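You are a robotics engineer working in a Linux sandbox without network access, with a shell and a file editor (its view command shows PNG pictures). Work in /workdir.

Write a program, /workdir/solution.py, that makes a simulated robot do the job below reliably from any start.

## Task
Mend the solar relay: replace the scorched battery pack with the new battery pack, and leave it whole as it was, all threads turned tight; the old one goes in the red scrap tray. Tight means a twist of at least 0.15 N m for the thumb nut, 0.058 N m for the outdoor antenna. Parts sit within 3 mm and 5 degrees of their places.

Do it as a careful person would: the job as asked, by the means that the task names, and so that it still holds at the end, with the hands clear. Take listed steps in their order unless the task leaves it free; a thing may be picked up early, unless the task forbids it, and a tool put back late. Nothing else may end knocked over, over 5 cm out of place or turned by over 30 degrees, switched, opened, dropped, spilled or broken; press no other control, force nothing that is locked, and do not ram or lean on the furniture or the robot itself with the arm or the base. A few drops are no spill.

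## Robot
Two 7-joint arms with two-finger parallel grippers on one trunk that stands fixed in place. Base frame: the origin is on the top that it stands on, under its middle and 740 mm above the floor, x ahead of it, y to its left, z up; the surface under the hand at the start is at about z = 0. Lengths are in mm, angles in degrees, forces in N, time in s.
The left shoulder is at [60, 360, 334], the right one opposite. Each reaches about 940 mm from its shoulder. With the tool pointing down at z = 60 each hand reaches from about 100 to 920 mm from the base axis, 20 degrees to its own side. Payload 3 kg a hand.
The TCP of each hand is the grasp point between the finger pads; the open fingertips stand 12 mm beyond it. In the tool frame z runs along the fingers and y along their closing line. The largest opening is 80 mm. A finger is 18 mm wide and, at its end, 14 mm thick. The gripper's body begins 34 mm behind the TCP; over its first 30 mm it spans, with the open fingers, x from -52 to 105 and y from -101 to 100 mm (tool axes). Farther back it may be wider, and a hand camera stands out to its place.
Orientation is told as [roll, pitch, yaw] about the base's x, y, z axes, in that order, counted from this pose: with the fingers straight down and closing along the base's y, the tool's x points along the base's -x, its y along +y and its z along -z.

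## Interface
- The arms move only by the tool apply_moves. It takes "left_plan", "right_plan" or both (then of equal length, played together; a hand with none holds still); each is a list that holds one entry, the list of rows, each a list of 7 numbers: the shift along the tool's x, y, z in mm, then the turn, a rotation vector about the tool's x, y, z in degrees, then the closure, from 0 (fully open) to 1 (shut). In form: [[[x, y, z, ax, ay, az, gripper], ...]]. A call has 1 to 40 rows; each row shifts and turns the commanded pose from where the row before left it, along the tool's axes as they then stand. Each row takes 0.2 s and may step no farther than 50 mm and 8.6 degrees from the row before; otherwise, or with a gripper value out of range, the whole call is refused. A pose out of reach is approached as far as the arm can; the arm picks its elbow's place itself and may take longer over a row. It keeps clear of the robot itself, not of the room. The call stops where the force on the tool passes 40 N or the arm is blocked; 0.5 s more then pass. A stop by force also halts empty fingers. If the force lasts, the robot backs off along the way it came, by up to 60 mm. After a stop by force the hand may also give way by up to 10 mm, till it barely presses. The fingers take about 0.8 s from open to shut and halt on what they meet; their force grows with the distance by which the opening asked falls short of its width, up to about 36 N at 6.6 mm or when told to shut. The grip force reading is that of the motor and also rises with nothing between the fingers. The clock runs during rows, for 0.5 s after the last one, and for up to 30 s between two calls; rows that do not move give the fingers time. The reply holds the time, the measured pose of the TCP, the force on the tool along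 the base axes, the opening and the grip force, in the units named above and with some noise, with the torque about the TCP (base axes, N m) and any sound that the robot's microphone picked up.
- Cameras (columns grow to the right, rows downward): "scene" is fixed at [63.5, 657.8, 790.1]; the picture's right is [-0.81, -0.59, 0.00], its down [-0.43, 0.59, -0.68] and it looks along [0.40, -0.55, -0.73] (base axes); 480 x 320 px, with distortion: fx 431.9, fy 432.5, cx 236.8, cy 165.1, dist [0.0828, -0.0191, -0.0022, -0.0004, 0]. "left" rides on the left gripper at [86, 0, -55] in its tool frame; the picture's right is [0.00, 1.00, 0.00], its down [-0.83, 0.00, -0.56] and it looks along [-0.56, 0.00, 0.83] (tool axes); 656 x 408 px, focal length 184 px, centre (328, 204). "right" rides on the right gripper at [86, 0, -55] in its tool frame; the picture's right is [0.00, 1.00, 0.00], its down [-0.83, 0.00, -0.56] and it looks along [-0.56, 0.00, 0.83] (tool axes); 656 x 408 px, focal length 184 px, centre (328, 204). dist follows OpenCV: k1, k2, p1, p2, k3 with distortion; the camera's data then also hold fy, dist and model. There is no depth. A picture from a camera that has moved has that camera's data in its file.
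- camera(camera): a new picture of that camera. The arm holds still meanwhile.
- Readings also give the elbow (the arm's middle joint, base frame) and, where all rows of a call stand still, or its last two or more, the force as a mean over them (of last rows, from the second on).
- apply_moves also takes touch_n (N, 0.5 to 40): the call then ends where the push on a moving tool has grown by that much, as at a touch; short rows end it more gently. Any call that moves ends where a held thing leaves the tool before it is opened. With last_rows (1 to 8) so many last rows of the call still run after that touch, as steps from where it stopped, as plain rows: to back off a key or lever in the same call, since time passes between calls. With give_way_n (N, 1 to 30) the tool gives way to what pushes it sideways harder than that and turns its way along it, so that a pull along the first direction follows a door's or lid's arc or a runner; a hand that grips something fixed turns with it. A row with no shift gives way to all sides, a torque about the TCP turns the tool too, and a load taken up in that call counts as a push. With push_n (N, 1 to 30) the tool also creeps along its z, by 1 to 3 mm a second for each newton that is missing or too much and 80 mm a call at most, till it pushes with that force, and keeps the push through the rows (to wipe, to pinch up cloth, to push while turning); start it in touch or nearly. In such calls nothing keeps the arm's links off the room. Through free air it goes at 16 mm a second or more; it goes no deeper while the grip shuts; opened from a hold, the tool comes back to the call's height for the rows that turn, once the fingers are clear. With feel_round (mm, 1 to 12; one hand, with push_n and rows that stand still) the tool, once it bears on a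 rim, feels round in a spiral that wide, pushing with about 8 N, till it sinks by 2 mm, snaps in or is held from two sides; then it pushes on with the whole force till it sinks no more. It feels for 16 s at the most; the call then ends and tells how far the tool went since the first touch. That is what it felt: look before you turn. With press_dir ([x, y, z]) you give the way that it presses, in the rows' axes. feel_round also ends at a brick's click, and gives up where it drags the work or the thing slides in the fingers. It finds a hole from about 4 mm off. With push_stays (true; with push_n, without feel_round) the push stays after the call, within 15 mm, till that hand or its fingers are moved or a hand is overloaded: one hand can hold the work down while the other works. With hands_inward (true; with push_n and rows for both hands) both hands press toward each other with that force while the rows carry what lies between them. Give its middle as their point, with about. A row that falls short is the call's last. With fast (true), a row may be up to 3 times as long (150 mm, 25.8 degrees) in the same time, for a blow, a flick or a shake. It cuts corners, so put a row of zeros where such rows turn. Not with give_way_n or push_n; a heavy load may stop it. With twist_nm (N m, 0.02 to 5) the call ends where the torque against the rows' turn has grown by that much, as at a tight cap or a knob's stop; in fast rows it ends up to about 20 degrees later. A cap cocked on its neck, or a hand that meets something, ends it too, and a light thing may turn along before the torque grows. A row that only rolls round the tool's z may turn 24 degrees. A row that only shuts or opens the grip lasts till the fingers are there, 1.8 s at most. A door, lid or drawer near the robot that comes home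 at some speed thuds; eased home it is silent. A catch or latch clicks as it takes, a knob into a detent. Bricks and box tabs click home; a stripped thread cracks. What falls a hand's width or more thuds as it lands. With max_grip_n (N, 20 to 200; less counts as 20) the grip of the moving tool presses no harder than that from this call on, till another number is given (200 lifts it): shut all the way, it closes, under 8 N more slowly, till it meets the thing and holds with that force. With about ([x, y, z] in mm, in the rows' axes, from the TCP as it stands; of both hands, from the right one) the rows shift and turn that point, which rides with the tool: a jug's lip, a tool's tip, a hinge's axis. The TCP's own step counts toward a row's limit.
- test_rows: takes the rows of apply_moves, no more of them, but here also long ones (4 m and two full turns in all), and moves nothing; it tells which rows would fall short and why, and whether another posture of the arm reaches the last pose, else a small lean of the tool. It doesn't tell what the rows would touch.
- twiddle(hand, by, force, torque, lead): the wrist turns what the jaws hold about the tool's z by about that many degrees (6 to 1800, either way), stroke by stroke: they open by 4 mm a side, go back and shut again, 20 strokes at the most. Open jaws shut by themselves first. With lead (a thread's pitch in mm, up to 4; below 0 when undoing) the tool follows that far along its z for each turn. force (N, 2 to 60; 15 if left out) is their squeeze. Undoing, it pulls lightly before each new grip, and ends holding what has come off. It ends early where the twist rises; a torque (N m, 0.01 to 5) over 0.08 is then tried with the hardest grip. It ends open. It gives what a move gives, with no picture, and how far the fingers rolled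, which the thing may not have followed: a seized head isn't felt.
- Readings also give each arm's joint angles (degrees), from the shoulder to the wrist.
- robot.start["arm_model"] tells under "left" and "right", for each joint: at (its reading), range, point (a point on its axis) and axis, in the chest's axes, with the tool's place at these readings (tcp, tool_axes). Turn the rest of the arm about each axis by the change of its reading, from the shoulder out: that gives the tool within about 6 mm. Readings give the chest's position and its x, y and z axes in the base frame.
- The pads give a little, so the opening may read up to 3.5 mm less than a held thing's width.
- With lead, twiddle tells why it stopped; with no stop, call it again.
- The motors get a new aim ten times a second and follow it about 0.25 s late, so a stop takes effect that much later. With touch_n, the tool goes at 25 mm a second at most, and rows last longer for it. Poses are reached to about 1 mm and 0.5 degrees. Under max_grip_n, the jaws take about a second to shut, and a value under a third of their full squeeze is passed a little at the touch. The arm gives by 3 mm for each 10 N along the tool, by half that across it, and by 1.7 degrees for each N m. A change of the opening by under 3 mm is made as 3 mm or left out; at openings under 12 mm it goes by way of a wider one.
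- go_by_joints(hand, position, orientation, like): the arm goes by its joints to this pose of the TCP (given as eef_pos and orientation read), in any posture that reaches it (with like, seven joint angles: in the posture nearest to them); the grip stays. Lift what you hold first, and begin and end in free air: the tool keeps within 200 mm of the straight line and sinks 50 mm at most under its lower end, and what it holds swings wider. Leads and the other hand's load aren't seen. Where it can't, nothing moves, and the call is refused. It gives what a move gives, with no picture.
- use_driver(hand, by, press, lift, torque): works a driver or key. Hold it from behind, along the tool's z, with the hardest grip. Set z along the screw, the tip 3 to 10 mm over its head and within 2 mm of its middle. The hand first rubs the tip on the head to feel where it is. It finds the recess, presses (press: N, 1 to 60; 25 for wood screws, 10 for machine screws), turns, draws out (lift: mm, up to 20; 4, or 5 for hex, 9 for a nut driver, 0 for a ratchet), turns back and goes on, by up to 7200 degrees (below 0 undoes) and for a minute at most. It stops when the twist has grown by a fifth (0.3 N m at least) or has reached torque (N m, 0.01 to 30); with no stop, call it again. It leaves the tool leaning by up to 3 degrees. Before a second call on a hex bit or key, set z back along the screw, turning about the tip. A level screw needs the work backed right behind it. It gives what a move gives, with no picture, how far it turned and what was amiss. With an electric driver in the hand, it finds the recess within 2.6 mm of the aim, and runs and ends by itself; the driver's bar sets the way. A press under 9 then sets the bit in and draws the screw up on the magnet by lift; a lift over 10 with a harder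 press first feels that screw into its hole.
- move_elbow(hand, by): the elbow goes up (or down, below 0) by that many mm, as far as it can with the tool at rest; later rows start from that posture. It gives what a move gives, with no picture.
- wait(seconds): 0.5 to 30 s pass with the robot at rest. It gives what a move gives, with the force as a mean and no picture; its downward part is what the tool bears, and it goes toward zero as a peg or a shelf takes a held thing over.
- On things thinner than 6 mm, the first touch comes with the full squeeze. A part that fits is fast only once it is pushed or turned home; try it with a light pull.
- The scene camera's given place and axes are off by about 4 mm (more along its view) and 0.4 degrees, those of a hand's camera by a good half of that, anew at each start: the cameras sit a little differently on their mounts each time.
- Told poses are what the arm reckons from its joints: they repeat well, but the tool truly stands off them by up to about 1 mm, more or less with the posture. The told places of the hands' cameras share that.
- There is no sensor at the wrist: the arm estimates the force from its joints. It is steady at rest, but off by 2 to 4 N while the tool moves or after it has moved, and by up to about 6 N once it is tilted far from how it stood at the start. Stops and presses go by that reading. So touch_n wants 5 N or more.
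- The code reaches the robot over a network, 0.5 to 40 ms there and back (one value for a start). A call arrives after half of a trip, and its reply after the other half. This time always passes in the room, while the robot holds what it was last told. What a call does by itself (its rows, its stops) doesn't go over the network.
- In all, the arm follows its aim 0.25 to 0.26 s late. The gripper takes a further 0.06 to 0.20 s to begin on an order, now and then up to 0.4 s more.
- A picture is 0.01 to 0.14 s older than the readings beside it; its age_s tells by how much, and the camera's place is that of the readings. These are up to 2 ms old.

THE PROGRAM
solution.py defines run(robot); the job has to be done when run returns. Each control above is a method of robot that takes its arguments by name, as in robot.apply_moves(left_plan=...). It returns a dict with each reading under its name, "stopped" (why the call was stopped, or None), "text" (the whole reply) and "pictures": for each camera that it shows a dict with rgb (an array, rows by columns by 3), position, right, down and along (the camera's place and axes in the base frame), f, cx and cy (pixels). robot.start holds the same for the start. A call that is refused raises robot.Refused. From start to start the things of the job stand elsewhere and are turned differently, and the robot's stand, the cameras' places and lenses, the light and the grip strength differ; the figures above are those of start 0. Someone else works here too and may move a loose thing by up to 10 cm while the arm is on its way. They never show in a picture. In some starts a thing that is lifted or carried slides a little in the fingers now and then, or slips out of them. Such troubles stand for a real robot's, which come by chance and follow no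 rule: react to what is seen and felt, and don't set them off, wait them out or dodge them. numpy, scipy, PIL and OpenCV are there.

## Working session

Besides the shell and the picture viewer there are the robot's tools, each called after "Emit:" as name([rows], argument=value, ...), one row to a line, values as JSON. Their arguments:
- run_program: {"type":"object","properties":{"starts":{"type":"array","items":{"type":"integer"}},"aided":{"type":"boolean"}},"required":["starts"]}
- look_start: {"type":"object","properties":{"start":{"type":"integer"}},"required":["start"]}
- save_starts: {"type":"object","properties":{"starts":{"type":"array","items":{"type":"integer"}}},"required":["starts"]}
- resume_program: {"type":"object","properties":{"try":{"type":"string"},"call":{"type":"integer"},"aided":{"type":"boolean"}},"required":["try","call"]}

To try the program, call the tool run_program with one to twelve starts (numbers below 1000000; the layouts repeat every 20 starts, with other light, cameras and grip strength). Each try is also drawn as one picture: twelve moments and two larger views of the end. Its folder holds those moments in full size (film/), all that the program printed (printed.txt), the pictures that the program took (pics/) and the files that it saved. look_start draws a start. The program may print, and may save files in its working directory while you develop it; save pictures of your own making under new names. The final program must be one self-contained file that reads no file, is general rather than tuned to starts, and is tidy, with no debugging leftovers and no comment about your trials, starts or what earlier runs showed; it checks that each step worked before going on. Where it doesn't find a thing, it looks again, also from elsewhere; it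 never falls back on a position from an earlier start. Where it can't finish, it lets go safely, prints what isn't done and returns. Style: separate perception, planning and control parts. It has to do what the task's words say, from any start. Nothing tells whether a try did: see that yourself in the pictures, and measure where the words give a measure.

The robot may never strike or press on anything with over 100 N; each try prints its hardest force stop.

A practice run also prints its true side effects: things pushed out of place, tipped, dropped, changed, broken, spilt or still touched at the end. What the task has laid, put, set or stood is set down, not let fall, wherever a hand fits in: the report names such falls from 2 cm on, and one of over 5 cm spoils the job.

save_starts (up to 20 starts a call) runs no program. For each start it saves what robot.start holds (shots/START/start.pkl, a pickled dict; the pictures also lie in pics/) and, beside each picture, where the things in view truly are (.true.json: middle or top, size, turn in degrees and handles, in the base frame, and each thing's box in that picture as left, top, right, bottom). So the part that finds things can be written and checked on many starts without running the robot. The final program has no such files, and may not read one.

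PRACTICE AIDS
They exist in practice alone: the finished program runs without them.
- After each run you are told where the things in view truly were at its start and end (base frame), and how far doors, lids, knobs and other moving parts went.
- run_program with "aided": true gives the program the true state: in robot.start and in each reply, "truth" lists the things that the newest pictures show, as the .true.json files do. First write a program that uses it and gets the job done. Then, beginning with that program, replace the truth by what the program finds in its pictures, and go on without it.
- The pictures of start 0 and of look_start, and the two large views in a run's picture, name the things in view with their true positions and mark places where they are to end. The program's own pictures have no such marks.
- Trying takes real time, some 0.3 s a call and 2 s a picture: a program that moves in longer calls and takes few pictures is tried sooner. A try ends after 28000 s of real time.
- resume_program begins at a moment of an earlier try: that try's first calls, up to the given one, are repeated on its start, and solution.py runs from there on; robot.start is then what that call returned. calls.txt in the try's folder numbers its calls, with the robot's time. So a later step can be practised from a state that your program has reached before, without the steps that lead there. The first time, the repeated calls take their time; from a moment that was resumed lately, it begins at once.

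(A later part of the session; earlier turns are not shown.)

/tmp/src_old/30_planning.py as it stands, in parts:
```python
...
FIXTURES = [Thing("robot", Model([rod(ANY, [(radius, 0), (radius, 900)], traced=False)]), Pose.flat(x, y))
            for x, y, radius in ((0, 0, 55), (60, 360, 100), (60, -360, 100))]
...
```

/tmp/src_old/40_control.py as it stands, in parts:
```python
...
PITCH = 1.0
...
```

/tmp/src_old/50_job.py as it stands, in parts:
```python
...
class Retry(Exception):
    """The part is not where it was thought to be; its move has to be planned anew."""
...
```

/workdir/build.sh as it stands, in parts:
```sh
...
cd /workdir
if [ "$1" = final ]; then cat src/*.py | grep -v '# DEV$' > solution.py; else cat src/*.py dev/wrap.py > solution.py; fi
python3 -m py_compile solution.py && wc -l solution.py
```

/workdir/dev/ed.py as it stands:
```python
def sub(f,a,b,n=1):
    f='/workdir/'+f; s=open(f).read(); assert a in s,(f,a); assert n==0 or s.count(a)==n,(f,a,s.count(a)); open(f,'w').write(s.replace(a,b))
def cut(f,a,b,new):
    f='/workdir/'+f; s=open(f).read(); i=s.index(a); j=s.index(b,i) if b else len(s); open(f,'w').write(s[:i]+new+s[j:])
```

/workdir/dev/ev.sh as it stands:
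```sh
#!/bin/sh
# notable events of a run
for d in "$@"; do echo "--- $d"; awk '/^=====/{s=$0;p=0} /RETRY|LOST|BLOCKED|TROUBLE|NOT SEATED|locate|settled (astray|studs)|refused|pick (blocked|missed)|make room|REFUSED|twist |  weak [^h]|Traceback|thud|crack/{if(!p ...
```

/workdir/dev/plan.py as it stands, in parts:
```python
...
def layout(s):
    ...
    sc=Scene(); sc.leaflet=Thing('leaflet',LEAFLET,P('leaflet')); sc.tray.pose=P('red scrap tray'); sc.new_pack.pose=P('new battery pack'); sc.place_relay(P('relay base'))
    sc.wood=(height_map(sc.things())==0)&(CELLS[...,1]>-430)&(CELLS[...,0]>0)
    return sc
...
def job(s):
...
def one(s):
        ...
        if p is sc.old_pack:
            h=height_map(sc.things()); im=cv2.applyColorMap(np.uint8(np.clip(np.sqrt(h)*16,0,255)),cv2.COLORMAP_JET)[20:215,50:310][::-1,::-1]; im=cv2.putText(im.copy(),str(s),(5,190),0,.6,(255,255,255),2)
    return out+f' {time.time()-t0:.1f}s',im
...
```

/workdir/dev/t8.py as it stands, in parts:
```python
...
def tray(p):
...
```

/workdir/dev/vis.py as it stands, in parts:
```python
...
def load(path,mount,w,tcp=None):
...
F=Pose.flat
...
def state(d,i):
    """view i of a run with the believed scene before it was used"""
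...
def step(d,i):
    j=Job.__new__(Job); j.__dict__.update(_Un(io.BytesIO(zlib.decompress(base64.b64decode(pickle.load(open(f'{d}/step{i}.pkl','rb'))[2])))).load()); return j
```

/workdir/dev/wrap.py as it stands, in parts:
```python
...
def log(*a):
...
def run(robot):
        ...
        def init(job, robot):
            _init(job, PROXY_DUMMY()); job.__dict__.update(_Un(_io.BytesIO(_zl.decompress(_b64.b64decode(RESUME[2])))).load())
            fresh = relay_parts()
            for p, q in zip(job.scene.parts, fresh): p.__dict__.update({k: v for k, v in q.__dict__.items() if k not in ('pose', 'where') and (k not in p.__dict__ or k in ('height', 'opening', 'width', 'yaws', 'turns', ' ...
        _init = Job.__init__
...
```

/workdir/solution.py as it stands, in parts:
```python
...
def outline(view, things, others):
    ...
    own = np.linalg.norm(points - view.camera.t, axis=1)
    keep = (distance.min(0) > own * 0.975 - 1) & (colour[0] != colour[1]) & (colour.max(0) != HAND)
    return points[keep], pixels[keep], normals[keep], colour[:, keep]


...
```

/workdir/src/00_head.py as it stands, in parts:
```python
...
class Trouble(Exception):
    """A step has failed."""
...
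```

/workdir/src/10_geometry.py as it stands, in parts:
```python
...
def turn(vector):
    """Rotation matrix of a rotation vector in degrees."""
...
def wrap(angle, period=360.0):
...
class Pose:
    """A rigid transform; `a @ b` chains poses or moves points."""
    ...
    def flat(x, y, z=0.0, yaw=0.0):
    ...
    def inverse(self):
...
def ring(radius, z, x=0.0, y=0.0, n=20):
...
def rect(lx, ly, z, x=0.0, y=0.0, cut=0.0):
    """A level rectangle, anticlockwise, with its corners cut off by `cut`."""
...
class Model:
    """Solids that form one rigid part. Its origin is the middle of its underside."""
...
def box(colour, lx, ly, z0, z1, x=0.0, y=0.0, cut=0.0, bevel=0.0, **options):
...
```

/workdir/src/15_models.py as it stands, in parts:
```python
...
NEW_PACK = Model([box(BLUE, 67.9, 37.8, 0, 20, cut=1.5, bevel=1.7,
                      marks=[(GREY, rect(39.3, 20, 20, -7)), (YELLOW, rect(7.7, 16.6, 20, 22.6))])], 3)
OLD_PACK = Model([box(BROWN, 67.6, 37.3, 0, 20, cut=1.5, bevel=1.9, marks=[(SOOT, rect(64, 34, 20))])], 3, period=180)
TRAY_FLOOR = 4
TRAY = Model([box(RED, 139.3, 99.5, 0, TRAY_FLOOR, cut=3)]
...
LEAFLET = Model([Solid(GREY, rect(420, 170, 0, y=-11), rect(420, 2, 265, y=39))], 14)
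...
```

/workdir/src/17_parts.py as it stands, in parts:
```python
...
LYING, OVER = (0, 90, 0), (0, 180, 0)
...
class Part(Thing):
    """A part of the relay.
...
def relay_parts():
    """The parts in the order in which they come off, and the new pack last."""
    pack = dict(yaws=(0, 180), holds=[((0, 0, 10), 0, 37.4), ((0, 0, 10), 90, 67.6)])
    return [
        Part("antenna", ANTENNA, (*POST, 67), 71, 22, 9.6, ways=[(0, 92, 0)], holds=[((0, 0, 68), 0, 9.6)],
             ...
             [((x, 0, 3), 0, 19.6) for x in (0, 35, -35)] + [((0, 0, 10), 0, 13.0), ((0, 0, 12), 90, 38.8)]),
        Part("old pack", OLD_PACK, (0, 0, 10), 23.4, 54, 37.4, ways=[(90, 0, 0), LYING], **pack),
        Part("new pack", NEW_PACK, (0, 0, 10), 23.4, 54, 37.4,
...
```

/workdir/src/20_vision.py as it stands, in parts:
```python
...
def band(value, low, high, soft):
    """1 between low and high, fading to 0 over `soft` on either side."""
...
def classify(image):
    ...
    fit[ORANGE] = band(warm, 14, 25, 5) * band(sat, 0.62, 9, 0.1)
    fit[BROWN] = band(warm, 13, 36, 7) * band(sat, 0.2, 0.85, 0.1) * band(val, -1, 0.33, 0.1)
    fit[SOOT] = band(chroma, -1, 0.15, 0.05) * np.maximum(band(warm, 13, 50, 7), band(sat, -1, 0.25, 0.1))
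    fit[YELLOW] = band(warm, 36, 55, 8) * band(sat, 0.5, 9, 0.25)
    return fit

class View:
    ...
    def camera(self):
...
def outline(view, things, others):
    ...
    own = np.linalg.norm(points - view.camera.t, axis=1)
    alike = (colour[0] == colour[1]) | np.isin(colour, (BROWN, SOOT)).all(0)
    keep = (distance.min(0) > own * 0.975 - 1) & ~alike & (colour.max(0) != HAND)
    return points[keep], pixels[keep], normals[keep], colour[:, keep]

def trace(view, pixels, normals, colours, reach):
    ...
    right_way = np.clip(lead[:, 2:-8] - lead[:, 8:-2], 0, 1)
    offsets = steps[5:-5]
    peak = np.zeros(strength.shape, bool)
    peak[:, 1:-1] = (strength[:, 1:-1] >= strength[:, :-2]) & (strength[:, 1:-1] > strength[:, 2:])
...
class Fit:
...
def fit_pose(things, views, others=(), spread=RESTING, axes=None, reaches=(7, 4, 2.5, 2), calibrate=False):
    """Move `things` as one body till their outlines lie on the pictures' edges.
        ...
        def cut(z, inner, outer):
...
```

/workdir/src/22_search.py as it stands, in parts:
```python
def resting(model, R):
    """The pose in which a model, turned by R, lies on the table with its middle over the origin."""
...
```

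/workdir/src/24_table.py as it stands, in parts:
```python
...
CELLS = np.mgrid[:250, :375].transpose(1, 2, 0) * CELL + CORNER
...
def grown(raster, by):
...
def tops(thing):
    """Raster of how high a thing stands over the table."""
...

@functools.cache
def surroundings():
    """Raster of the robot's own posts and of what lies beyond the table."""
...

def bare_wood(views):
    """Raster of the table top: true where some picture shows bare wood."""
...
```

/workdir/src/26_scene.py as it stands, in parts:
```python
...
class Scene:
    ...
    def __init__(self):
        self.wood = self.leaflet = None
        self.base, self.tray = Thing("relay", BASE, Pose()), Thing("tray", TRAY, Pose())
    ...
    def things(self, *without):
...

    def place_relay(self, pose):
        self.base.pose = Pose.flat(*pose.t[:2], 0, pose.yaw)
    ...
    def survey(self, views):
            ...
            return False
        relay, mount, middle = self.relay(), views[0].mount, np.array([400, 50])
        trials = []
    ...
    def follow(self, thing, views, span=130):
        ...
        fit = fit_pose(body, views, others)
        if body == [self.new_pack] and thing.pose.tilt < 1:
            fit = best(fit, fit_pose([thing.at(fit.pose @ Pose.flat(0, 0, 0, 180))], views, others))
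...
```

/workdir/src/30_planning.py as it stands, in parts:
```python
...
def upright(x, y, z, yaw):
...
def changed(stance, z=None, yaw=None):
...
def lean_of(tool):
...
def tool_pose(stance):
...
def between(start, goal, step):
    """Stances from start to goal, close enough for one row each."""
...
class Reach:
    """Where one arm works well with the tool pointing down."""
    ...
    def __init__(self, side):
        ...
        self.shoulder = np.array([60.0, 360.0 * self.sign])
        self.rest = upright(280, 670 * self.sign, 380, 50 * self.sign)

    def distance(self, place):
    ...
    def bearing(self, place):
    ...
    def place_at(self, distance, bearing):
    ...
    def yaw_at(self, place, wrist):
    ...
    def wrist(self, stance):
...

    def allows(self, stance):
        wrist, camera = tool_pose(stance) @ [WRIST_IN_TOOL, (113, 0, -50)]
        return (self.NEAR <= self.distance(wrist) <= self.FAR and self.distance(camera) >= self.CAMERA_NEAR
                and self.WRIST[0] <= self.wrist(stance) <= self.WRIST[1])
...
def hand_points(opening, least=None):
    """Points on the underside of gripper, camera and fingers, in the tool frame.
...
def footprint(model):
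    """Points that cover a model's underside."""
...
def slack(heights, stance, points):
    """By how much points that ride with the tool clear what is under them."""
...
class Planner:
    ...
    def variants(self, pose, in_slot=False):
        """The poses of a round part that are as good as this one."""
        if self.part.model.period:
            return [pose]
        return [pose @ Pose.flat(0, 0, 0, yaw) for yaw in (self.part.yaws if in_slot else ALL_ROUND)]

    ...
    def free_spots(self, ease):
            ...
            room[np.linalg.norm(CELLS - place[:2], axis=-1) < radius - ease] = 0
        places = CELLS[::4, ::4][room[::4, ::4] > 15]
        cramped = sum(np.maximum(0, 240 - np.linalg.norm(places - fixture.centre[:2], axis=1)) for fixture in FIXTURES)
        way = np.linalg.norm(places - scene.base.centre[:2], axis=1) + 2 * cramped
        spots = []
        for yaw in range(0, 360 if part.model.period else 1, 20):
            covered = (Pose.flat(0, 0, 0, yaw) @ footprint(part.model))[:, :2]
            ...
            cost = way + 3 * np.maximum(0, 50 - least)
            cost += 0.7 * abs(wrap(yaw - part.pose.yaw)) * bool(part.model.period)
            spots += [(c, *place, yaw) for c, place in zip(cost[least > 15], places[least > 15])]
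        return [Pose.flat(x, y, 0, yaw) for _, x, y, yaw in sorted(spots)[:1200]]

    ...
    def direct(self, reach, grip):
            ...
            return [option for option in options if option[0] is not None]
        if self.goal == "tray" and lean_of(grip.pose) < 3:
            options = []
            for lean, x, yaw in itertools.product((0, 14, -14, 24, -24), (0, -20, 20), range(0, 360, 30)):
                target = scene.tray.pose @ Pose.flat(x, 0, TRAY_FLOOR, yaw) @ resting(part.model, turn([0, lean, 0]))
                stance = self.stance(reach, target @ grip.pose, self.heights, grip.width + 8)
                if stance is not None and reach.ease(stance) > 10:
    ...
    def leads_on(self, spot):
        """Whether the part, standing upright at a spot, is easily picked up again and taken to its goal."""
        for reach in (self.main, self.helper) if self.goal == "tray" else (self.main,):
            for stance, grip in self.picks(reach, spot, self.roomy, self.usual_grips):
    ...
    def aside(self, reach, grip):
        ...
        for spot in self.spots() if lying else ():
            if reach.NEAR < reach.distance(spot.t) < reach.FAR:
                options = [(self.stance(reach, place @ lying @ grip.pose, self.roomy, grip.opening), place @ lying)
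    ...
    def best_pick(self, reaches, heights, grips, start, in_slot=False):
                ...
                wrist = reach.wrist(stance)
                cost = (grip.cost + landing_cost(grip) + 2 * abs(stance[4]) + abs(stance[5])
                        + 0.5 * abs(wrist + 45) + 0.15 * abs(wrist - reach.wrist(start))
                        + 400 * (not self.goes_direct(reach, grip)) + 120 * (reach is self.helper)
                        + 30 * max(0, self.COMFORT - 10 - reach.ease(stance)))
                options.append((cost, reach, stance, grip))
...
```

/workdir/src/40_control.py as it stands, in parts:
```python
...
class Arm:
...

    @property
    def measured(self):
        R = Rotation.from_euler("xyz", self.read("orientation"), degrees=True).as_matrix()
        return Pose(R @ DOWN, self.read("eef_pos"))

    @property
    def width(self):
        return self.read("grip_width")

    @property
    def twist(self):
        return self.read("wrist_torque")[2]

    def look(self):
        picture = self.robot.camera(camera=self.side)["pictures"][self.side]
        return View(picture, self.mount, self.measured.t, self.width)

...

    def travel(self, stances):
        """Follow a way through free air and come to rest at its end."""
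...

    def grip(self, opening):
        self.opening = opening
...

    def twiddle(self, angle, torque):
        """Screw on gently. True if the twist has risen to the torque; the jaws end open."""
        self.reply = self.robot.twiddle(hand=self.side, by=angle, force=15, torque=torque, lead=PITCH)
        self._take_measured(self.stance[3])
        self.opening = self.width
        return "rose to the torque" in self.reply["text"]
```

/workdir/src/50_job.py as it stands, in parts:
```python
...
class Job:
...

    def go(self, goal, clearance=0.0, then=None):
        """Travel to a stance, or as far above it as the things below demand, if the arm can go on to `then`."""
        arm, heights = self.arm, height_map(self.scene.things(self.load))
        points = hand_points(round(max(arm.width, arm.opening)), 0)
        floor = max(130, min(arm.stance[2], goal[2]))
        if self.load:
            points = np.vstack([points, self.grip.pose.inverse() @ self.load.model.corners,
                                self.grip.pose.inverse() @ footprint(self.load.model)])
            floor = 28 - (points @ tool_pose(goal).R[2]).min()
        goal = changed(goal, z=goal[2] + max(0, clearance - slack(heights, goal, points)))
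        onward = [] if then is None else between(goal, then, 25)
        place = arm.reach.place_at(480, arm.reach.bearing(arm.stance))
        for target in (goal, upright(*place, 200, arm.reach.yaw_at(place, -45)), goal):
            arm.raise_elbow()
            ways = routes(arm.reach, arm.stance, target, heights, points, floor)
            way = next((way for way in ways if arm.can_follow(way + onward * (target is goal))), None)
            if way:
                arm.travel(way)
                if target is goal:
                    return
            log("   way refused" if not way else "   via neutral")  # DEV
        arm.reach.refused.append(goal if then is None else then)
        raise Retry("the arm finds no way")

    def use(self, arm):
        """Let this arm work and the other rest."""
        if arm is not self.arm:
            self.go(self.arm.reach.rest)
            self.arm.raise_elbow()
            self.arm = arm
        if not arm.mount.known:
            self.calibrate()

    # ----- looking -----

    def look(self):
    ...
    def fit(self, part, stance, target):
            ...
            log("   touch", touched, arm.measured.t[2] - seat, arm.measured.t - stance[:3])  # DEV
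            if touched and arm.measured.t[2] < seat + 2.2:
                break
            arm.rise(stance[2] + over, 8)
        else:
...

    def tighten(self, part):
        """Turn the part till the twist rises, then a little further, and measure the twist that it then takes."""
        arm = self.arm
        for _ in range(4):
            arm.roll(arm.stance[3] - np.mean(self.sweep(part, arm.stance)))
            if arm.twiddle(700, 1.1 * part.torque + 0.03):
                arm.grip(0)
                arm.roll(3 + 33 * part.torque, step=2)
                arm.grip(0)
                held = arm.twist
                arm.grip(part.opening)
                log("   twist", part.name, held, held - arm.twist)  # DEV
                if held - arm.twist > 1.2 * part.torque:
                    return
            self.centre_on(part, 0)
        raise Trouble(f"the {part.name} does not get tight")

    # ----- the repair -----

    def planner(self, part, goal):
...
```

View /workdir/pics/m.png

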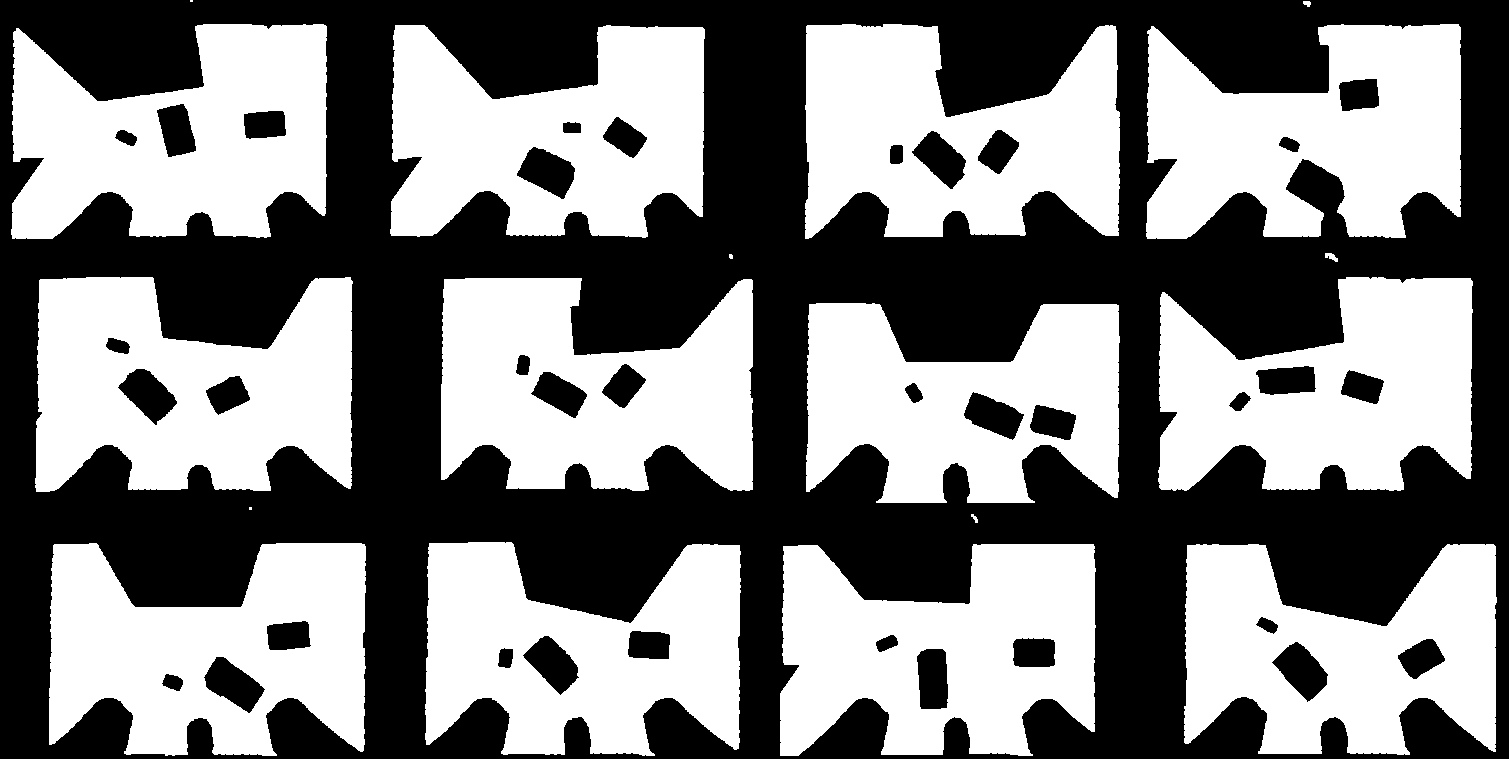

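```bash
cd /workdir && grep -n 'height_map\|surroundings' src/*.py | cut -c1-150; cat > /tmp/e.py <<'EOF'
exec(open('dev/ed.py').read())
f='src/20_vision.py'
sub(f,'''    fit[BROWN] = band(warm, 13, 36, 7) * band(sat, 0.2, 0.85, 0.1) * band(val, -1, 0.33, 0.1)
    fit[SOOT] = band(chroma, -1, 0.15, 0.05) * np.maximum(band(warm, 13, 50, 7), band(sat, -1, 0.25, 0.1))
''','''    fit[BROWN] = band(warm, 14, 32, 5) * band(chroma, 0.04, 0.16, 0.04) * band(val, -1, 0.5, 0.1)
    fit[SOOT] = band(chroma, -1, 0.05, 0.04) * band(val, -1, 0.5, 0.1)
''')
sub(f,'''    alike = (colour[0] == colour[1]) | np.isin(colour, (BROWN, SOOT)).all(0)
    keep = (distance.min(0) > own * 0.975 - 1) & ~alike & (colour.max(0) != HAND)
''','''    keep = (distance.min(0) > own * 0.975 - 1) & (colour[0] != colour[1]) & (colour.max(0) != HAND)
''')
sub(f,'''    offsets = steps[5:-5]
''','''    right_way[np.isin(colours, (BROWN, WOOD)).all(0)] = 1  # too much alike to tell which side is which
    offsets = steps[5:-5]
''')
sub('src/15_models.py','OLD_PACK = Model([box(BROWN, 67.6, 37.3, 0, 20, cut=1.5, bevel=1.9, marks=[(SOOT, rect(64, 34, 20))])], 3, period=180)',
'''OLD_PACK = Model([box(BROWN, 67.6, 37.3, 0, 20, cut=1.5, bevel=1.9,
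                      marks=[(GREY, rect(23, 20, 20, -15.3)), (SOOT, ring(12.5, 20, 13.5))])], 3)''')
f='src/17_parts.py'
sub(f,'''    pack = dict(yaws=(0, 180), holds=[((0, 0, 10), 0, 37.4), ((0, 0, 10), 90, 67.6)])
''','''    pack = dict(yaws=(0, 180), ways=[(90, 0, 0), (-90, 0, 0), LYING, (0, -90, 0), OVER],
                holds=[((0, 0, 10), 0, 37.4), ((0, 0, 10), 90, 67.6)])
''')
cut(f,'        Part("old pack"',None,'''        Part("old pack", OLD_PACK, (0, 0, 10), 23.4, 54, 37.4, **pack),
        Part("new pack", NEW_PACK, (0, 0, 10), 23.4, 54, 37.4, **pack)]


''')
EOF
python3 /tmp/e.py; cat > /tmp/a.py <<'EOF'
exec(open('dev/vis.py').read())
for d in sorted(glob.glob('runs/0[23]*')):
    if not os.path.exists(d+'/pics.pkl'): continue
    P=pickle.load(open(d+'/pics.pkl','rb'))
    L=[(i,t['tilt'],t['centre']) for i,p in enumerate(P) for t in p['truth'] or [] if 'scorched' in t['name'] and t.get('tilt',0)>30]
    if L: print(d,[l[0] for l in L],L[-1],'parts' in P[L[0][0]])
for s in (200,202,204,206,207,217):
    d=f'runs/033_start{s}'; P=pickle.load(open(d+'/pics.pkl','rb')); out=[]
    for i,p in enumerate(P):
        if 'parts' not in p or p['parts'][8][0] in ('relay','hand'): continue
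        t=[t for t in p['truth'] if 'scorched' in t['name'] and 'centre' in t]
        if not t: continue
        v,sc=state(d,i); o=sc.old_pack; t=t[0]
        if np.linalg.norm(v.camera.t-t['centre'])>380: continue
        o.pose=F(*t['centre'][:2],t['centre'][2]-10,t['yaw']); f=fit_pose([o],[v],sc.things(o))
        if f.count>20: out.append(f'{i}:{f.edges:.2f}*{f.area:.2f}/{np.linalg.norm(f.pose.t-o.pose.t):.1f}')
        if len(out)>7: break
    print(s,*out)
print(t)
EOF
python3 /tmp/a.py
```

```text
src/24_table.py:29:def surroundings():
src/24_table.py:36:def height_map(things):
src/24_table.py:38:    raster = np.max([surroundings(), *[grown(tops(thing), 4) if thing.model is LEAFLET else tops(thing)
src/30_planning.py:182:        self.heights = height_map(scene.things(part))
src/30_planning.py:184:        self.round_relay = height_map(scene.things(part, *scene.relay()))
src/50_job.py:21:        arm, heights = self.arm, height_map(self.scene.things(self.load))
200 49:0.59*0.94/1.0 50:0.83*0.84/0.5 51:0.90*0.94/0.4 52:0.85*0.88/0.2 56:0.77*0.96/0.8 57:0.65*0.85/0.4 58:0.82*0.79/0.1 63:0.56*0.93/1.6
202 49:0.78*0.87/0.5 50:0.94*0.84/0.8 51:0.90*0.76/0.3 52:0.86*0.86/0.9 53:0.80*0.83/1.5 54:0.79*0.61/1.4 55:0.76*0.74/1.4 59:0.82*0.89/0.6
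204 49:0.62*0.80/1.1 50:0.86*0.72/1.3 51:0.89*0.85/1.1 52:0.85*0.73/1.3 53:0.76*0.73/1.2 54:0.75*0.78/0.7 55:0.72*0.81/1.4 77:0.62*0.69/1.2
206 49:0.68*0.90/0.9 50:0.90*0.84/0.3 51:0.92*0.94/0.3 52:0.90*0.92/0.6 53:0.89*0.81/0.1 54:0.83*0.89/0.5 55:0.70*0.88/0.4 68:0.40*0.74/0.3
207 49:0.71*0.80/1.1 50:0.82*0.84/0.6 51:0.87*0.96/0.7 52:0.89*0.88/0.5 53:0.90*0.82/0.4 54:0.94*0.79/1.3 56:0.83*0.83/0.5 57:0.86*0.71/1.0
217 49:0.63*0.87/1.6 50:0.89*0.82/0.8 51:0.71*0.92/0.9 52:0.80*0.90/0.7 59:0.86*0.91/0.8 60:0.68*0.92/0.9 61:0.84*0.82/0.4 65:0.69*0.89/1.0
{'name': 'scorched battery pack', 'centre': [306.0, -301.0, 14.0], 'size': [68.0, 38.0, 20.0], 'yaw': 153.0, 'tilt': 0, 'foot_top_z': [4.0, 24.0]}
```

```bash
cd /workdir && cat > /tmp/e.py <<'EOF'
exec(open('dev/ed.py').read())
f='src/24_table.py'
cut(f,'@functools.cache\ndef surroundings','def bare_wood','''def surroundings(wood):
    """Raster of the robot's own posts, of the wall behind the table and of what may stand beside it."""
    raster = np.max([tops(fixture) for fixture in FIXTURES], axis=0)
    sides = np.flatnonzero(wood.sum(0) > 25)
    raster[:, :sides[0]] = raster[:, sides[-1]:] = 320
    raster[np.flatnonzero(wood.sum(1) > 20)[-1] - 3:] = 2000
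    return raster


def height_map(things, around):
    """Raster of how high anything stands over the table, a little oversize."""
    raster = np.max([around, *[grown(tops(thing), 4) if thing.model is LEAFLET else tops(thing)
                               for thing in things]], axis=0)
    return grown(raster + np.float32(3) * (raster > 0), 4)


''')
f='src/26_scene.py'
sub(f,'self.wood = self.leaflet = None','self.wood = self.around = self.leaflet = None')
sub(f,'''    def place_relay(self, pose):''','''    def heights(self, *without):
        return height_map(self.things(*without), self.around)

    def place_relay(self, pose):''')
sub(f,'''        relay, mount, middle = self.relay()''','''        self.around = surroundings(self.wood)
        relay, mount, middle = self.relay()''')
sub(f,'if body == [self.new_pack] and thing.pose.tilt < 1:','if thing in (self.old_pack, self.new_pack) and body == [thing] and thing.pose.tilt < 1:')
f='src/30_planning.py'
sub(f,'height_map(scene.things(part))','scene.heights(part)')
sub(f,'height_map(scene.things(part, *scene.relay()))','scene.heights(part, *scene.relay())')
sub(f,'''        places = CELLS[::4, ::4][room[::4, ::4] > 15]
''','''        places = CELLS[::4, ::4][room[::4, ::4] > 15]
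        places = places[np.any([reach.covers(places) for reach in self.takers], axis=0)]
''')
sub(f,'sorted(spots)[:1200]]','sorted(spots)]')
sub(f,'for yaw in range(0, 360 if part.model.period else 1, 20):','for yaw in range(0, part.model.period or 1, 20):')
sub(f,'cost += 0.7 * abs(wrap(yaw - part.pose.yaw)) * bool(part.model.period)','cost += 0.7 * abs(wrap(yaw - part.pose.yaw, part.model.period or 1))')
sub(f,'''        """The poses of a round part that are as good as this one."""
        if self.part.model.period:
            return [pose]
''','''        """The poses that the part's symmetry makes as good as this one."""
        if self.part.model.period:
            return [pose @ Pose.flat(0, 0, 0, yaw) for yaw in range(0, 1 if in_slot else 360, self.part.model.period)]
''') if False else None
sub(f,'for yaw in range(0, part.model.period or 1, 20):','for yaw in range(0, 360 if part.model.period else 1, 20):')
sub(f,'cost += 0.7 * abs(wrap(yaw - part.pose.yaw, part.model.period or 1))','cost += 0.7 * abs(wrap(yaw - part.pose.yaw)) * bool(part.model.period)')
sub(f,'''        self.heights = scene''','''        self.takers = [main, helper] if goal == "tray" else [main]
        self.heights = scene''')
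sub(f,'for reach in (self.main, self.helper) if self.goal == "tray" else (self.main,):','for reach in self.takers:')
sub(f,'''    def allows(self, stance):''','''    def covers(self, place):
        return (self.NEAR < self.distance(place)) & (self.distance(place) < self.FAR)

    def allows(self, stance):''')
sub(f,'''        return (self.NEAR <= self.distance(wrist) <= self.FAR and self.distance(camera) >= self.CAMERA_NEAR''','''        return (self.covers(wrist) and self.distance(camera) >= self.CAMERA_NEAR''')
sub(f,'if reach.NEAR < reach.distance(spot.t) < reach.FAR:','if reach.covers(spot.t):')
sub(f,'''        if self.goal == "tray" and lean_of(grip.pose) < 3:
            options = []''','''        way = min(part.ways, key=lambda way: lean_of(Pose(way) @ grip.pose))
        if self.goal == "tray" and lean_of(Pose(way) @ grip.pose) < 3:
            options = []''')
sub(f,'''                target = scene.tray.pose @ Pose.flat(x, 0, TRAY_FLOOR, yaw) @ resting(part.model, turn([0, lean, 0]))
''','''                lying = resting(part.model, way @ turn(lean * grip.pose.R[:, 1]))
                target = scene.tray.pose @ Pose.flat(x, 0, TRAY_FLOOR, yaw) @ lying
''')
sub(f,'''                cost = (grip.cost + landing_cost(grip) + 2 * abs(stance[4]) + abs(stance[5])
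                        + 0.5 * abs(wrist + 45) + 0.15 * abs(wrist - reach.wrist(start))
                        + 400 * (not self.goes_direct(reach, grip)) + 120 * (reach is self.helper)
''','''                cost = (grip.cost + 2 * abs(stance[4]) + abs(stance[5]) + 120 * (reach is self.helper)
                        + 0.5 * abs(wrist + 45) + 0.15 * abs(wrist - reach.wrist(start))
                        + (0 if self.goes_direct(reach, grip) else 400 + landing_cost(grip))
''')
f='src/40_control.py'
sub(f,'''    def travel(self, stances):''','''    @property
    def swivel(self):
        """How far the upper arm is turned about its length; it drifts while the upper arm stands upright."""
        return abs(self.read("joint angles")[2])

    def unswivel(self):
        """Go by the joints to the same pose with the upper arm turned back."""
        joints = self.read("joint angles")
        like = [-self.reach.sign * float(self.reach.bearing(self.stance)), 0, 0, joints[3], 0, joints[5],
                float(self.reach.wrist(self.stance))]
        with contextlib.suppress(self.robot.Refused):
            self.reply = self.robot.go_by_joints(hand=self.side, position=self.read("eef_pos"),
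                                                 orientation=self.read("orientation"), like=like)
            self._take_measured(self.stance[3])

    def travel(self, stances):''')
sub(f,'''    def grip(self, opening):''','''    def feel_round(self, force):
        """Bearing on a rim, feel round for the way in and push on with `force`."""
        self.play([self.stance] * 2, push_n=force, feel_round=3)
        self._take_measured(self.stance[3])

    def grip(self, opening):''')
cut(f,'    def twiddle(self',None,'''    def twiddle(self, angle, torque):
        """Screw on gently. Returns the angle after which the twist rose to the torque, or None; the jaws end open."""
        self.reply = self.robot.twiddle(hand=self.side, by=angle, force=15, torque=torque, lead=PITCH)
        self._take_measured(self.stance[3])
        self.opening = self.width
        log("   keys", [k for k in self.reply if "_" not in k])  # DEV
        return float(self.reply["fingers rolled"]) if "rose to the torque" in self.reply["text"] else None


''')
f='src/50_job.py'
cut(f,'    def go(self','    def use(self','''    def go(self, goal, clearance=0.0, then=None):
        """Travel to a stance, or as far above it as the things below demand, if the arm can go on to `then`."""
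        if self.arm.swivel > 90 and not self.load:
            self.straighten()
        if not self.try_ways(goal, clearance, then):
            log("   way refused")  # DEV
            self.straighten()
            if not self.try_ways(goal, clearance, then):
                self.arm.reach.refused.append(goal if then is None else then)
                raise Retry("the arm finds no way")

    def try_ways(self, goal, clearance=0.0, then=None):
        arm, heights = self.arm, self.scene.heights(self.load)
        points = hand_points(round(max(arm.width, arm.opening)), 0)
        floor = max(130, min(arm.stance[2], goal[2]))
        if self.load:
            points = np.vstack([points, self.grip.pose.inverse() @ self.load.model.corners,
                                self.grip.pose.inverse() @ footprint(self.load.model)])
            floor = 28 - (points @ tool_pose(goal).R[2]).min()
        goal = changed(goal, z=goal[2] + max(0, clearance - slack(heights, goal, points)))
        arm.raise_elbow()
        for way in routes(arm.reach, arm.stance, goal, heights, points, floor):
            if arm.can_follow(way + ([] if then is None else between(goal, then, 25))):
                arm.travel(way)
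                return True
        return False

    def straighten(self):
        """Bring the arm into its usual posture, in the middle of its reach."""
        arm = self.arm
        place = arm.reach.place_at(500, np.clip(arm.reach.bearing(arm.stance), *sorted(arm.reach.open_side)))
        if self.try_ways(upright(*place, 200, arm.reach.yaw_at(place, -45)), 70) and arm.swivel > 45:
            arm.unswivel()

''')
sub(f,'''            if touched and arm.measured.t[2] < seat + 2.2:
                break
''','''            if touched and arm.measured.t[2] > seat + 2.2 and (aside or part is scene.new_pack):
                arm.feel_round(8)
                arm.feel_down([(seat - 6, 1.5)], 5) if arm.measured.t[2] > seat + 2.2 else None
                log("   felt", arm.measured.t[2] - seat, arm.measured.t - stance[:3])  # DEV
            if touched and arm.measured.t[2] < seat + 2.2:
                break
''')
cut(f,'    def tighten(self','    # ----- the repair','''    def tighten(self, part):
        """Turn the part till the twist rises, then a little further, till the twist that it takes is proved."""
        arm = self.arm
        for attempt in range(5):
            arm.roll(arm.stance[3] - np.mean(self.sweep(part, arm.stance)))
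            rolled = arm.twiddle(700, round(1.1 * part.torque + 0.03, 2))
            if rolled is not None:
                arm.grip(0)
                arm.roll(3 + 33 * part.torque, step=2)
                arm.grip(0)
                held = arm.twist
                arm.grip(part.opening)
                log("   twist", part.name, rolled, held, held - arm.twist)  # DEV
                if held - arm.twist > part.torque + 0.05 or (attempt and rolled < 25):
                    return
            self.centre_on(part, 0)
        raise Trouble(f"the {part.name} does not get tight")

''')
sub('src/30_planning.py','''        self.rest = ''','''        self.open_side = (-80 * self.sign, -45 * self.sign)
        self.rest = ''')
sub('dev/plan.py',"sc.wood=(height_map(sc.things())==0)&(CELLS[...,1]>-430)&(CELLS[...,0]>0)","sc.wood=(np.abs(CELLS[...,1]-50)<560)&(CELLS[...,0]>0)&(CELLS[...,0]<700); sc.around=surroundings(sc.wood); sc.wood&=sc.heights()==0")
sub('dev/plan.py',"h=height_map(sc.things())","h=sc.heights()")
sub('dev/wrap.py',"            fresh = relay_parts()\n","            fresh = relay_parts(); job.scene.around = surroundings(job.scene.wood)\n            for a in job.arms: a.reach = Reach(a.side)\n")
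sub('dev/vis.py',".load()); return j",".load()); j.scene.around=surroundings(j.scene.wood); return j")
sub('dev/ev.sh','twist |','  twist |felt|')
EOF
python3 /tmp/e.py; grep -n '^#1[0-3] ' runs/033_start207/log.txt | cut -c1-100; python3 dev/resume.py runs/033_start213 10
```

```text
10:#10 ap r 17.8 330.1 0.2 339.6 | -0.1 -0.1 -169.8 F -1.2 -0.5 -1.4 T -0.19 w 79.9 J 46 -153
11:#11 pic 3
15:#12 test 
16:#13 ap r 30.6 279.5 -669.7 380.2 | -0.1 0.0 -50.1 F 0.0 0.4 -1.2 T -0.06 w 79.9 J 23 -17
2023 solution.py
call 277
```

Emit:
resume_program(try="runs/033_start213", call=277, aided=true)

```text
start 213: the program ran to its end; ended at 490 s after 59 calls; force stops 0; side effects: none; picture: runs/034_start213/film.png
truly, at the start (base frame, mm): relay base middle [279.0, 93.0, 38.0], turned -136.0 degrees; solar cover middle [279.0, 93.0, 47.0], turned -136.0 degrees; new battery pack middle [290.0, 276.0, 10.0], turned 172.0 degrees; thumb nut middle [310.0, 123.0, 75.0], turned -136.0 degrees; thumb nut middle [247.0, 62.0, 75.0], turned -136.0 degrees; outdoor antenna middle [347.0, 123.0, 115.0], turned -136.0 degrees; red scrap tray top [341.0, -278.0, 4.0], turned -93.0 degrees; leaflet middle [569.0, -28.0, 133.0], turned -102.0 degrees; red scrap tray middle [341.0, -278.0, 12.0], turned -93.0 degrees
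truly, at the end (base frame, mm): relay base middle [278.0, 90.0, 38.0], turned -130.0 degrees; radio board middle [172.0, 163.0, 6.0], turned -140.0 degrees; new battery pack middle [278.0, 90.0, 20.0], turned -129.0 degrees
Not done: the clamp could not be moved; the antenna is not in the relay; the thumb nut is not in the relay; the thumb nut is not in the relay; the cover is not in the relay; the board is not in the relay; the sleeve is not in the relay; the sleeve is not in the relay; the clamp is not in the relay
```

```bash
cd /workdir && d=$(ls -d runs/* | tail -1); echo $d; awk '/===== 10/,/===== 11/' $d/log.txt | awk '/plan put relay/{f=1} f' | cut -c1-420; dev/ev.sh $d; grep -m1 keys $d/log.txt
```

```text
runs/034_start213
  plan put relay [279.8, 94.9, 33.4, 226.6, -0.0, 0.0] 0.0
#285 test 
#286 ap r 412.4 279.4 95.1 111.4 | 0.1 -0.2 -133.4 F 0.3 0.5 1.3 T -0.12 w 37.4 J 31 -149
#287 pic 2
   held new pack q 0.68 e 0.89 n 113 moved [0.2, -0.4, 0.0] -0.4 tilt 0.7 ERR [0.7, 0.6, 0.0] 0.2 tilt 1
   in hand [-0.2, 0.5, 23.4] [0.4, -0.4, 0.5]
   follow relay q 0.86 e 0.89 n 190 moved [-0.1, 0.4, 0.0] 0.1 tilt 0.0 ERR [0.7, 1.4, 0.0] -0.3 tilt 0
#288 ap r 413.4 279.2 96.1 105.4 | 0.3 0.3 -132.9 F -0.1 -1.1 0.8 T 0.03 w 37.4 J 30 -148
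#289 ap r 418.1 279.1 95.7 36.4 | 0.6 0.6 -133.0 F -0.6 -0.1 1.6 T 0.01 w 37.4 J 22 -140 touch=6 stopped in row 21 (right hand): TOUCH
   touch True 3.04 [-0.2, -0.1, 3.0]
#290 ap r 435.2 281.0 91.0 34.4 | 0.3 0.6 -129.9 F 0.02 -1.82 8.2 T -0.08 w 37.4 J 24 -142 push_=8 feel_=3 the right tool went since the first touch: [1.5, -4.6, -0.1]
   felt 1.04 [1.7, -4.8, 1.0]
#291 ap r 437.2 279.8 90.4 33.1 | 0.2 0.7 -129.3 F 0.1 -2.3 2.3 T -0.07 w 37.4 J 24 -142 touch=22 heard: snap stopped in row 8 (right hand): TOUCH
   snap  snap
stopped in row 8 (right hand): the force on the tool changed by as much as was asked; the commanded pose now lies on the row's line, as far along as the tool got
#292 ap r 438.1 279.0 90.9 33.5 | 0.3 0.7 -129.0 F 2.73 -1.41 1.72 T -0.15 w 37.4 J 24 -142
#293 ap r 439.6 278.2 90.9 33.3 | 0.7 0.4 -129.0 F 1.37 -0.51 2.2 T -0.11 w 45.4 J 24 -142
#294 ap r 441.5 277.9 91.2 100.9 | 0.7 0.4 -129.0 F 0.9 -0.8 0.0 T -0.09 w 45.4 J 33 -149
#295 pic 3
   follow relay q 0.84 e 0.91 n 395 moved [-0.5, -4.4, -0.0] 3.0 tilt 0.0 ERR [1.2, 1.0, -0.0] -0.4 tilt 0
   seated new pack q 0.81 e 0.94 n 127 moved [-0.4, -0.8, -1.2] 1.0 tilt 0.3 ERR [0.8, 0.2, -1.2] -0.4 tilt 0
===== 11 clamp relay call 295 t 442
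--- runs/034_start213
===== 10 new pack relay call 277 t 399
   felt 1.04 [1.7, -4.8, 1.0]
===== 11 clamp relay call 295 t 442
BLOCKED clamp
TROUBLE the clamp could not be moved
```

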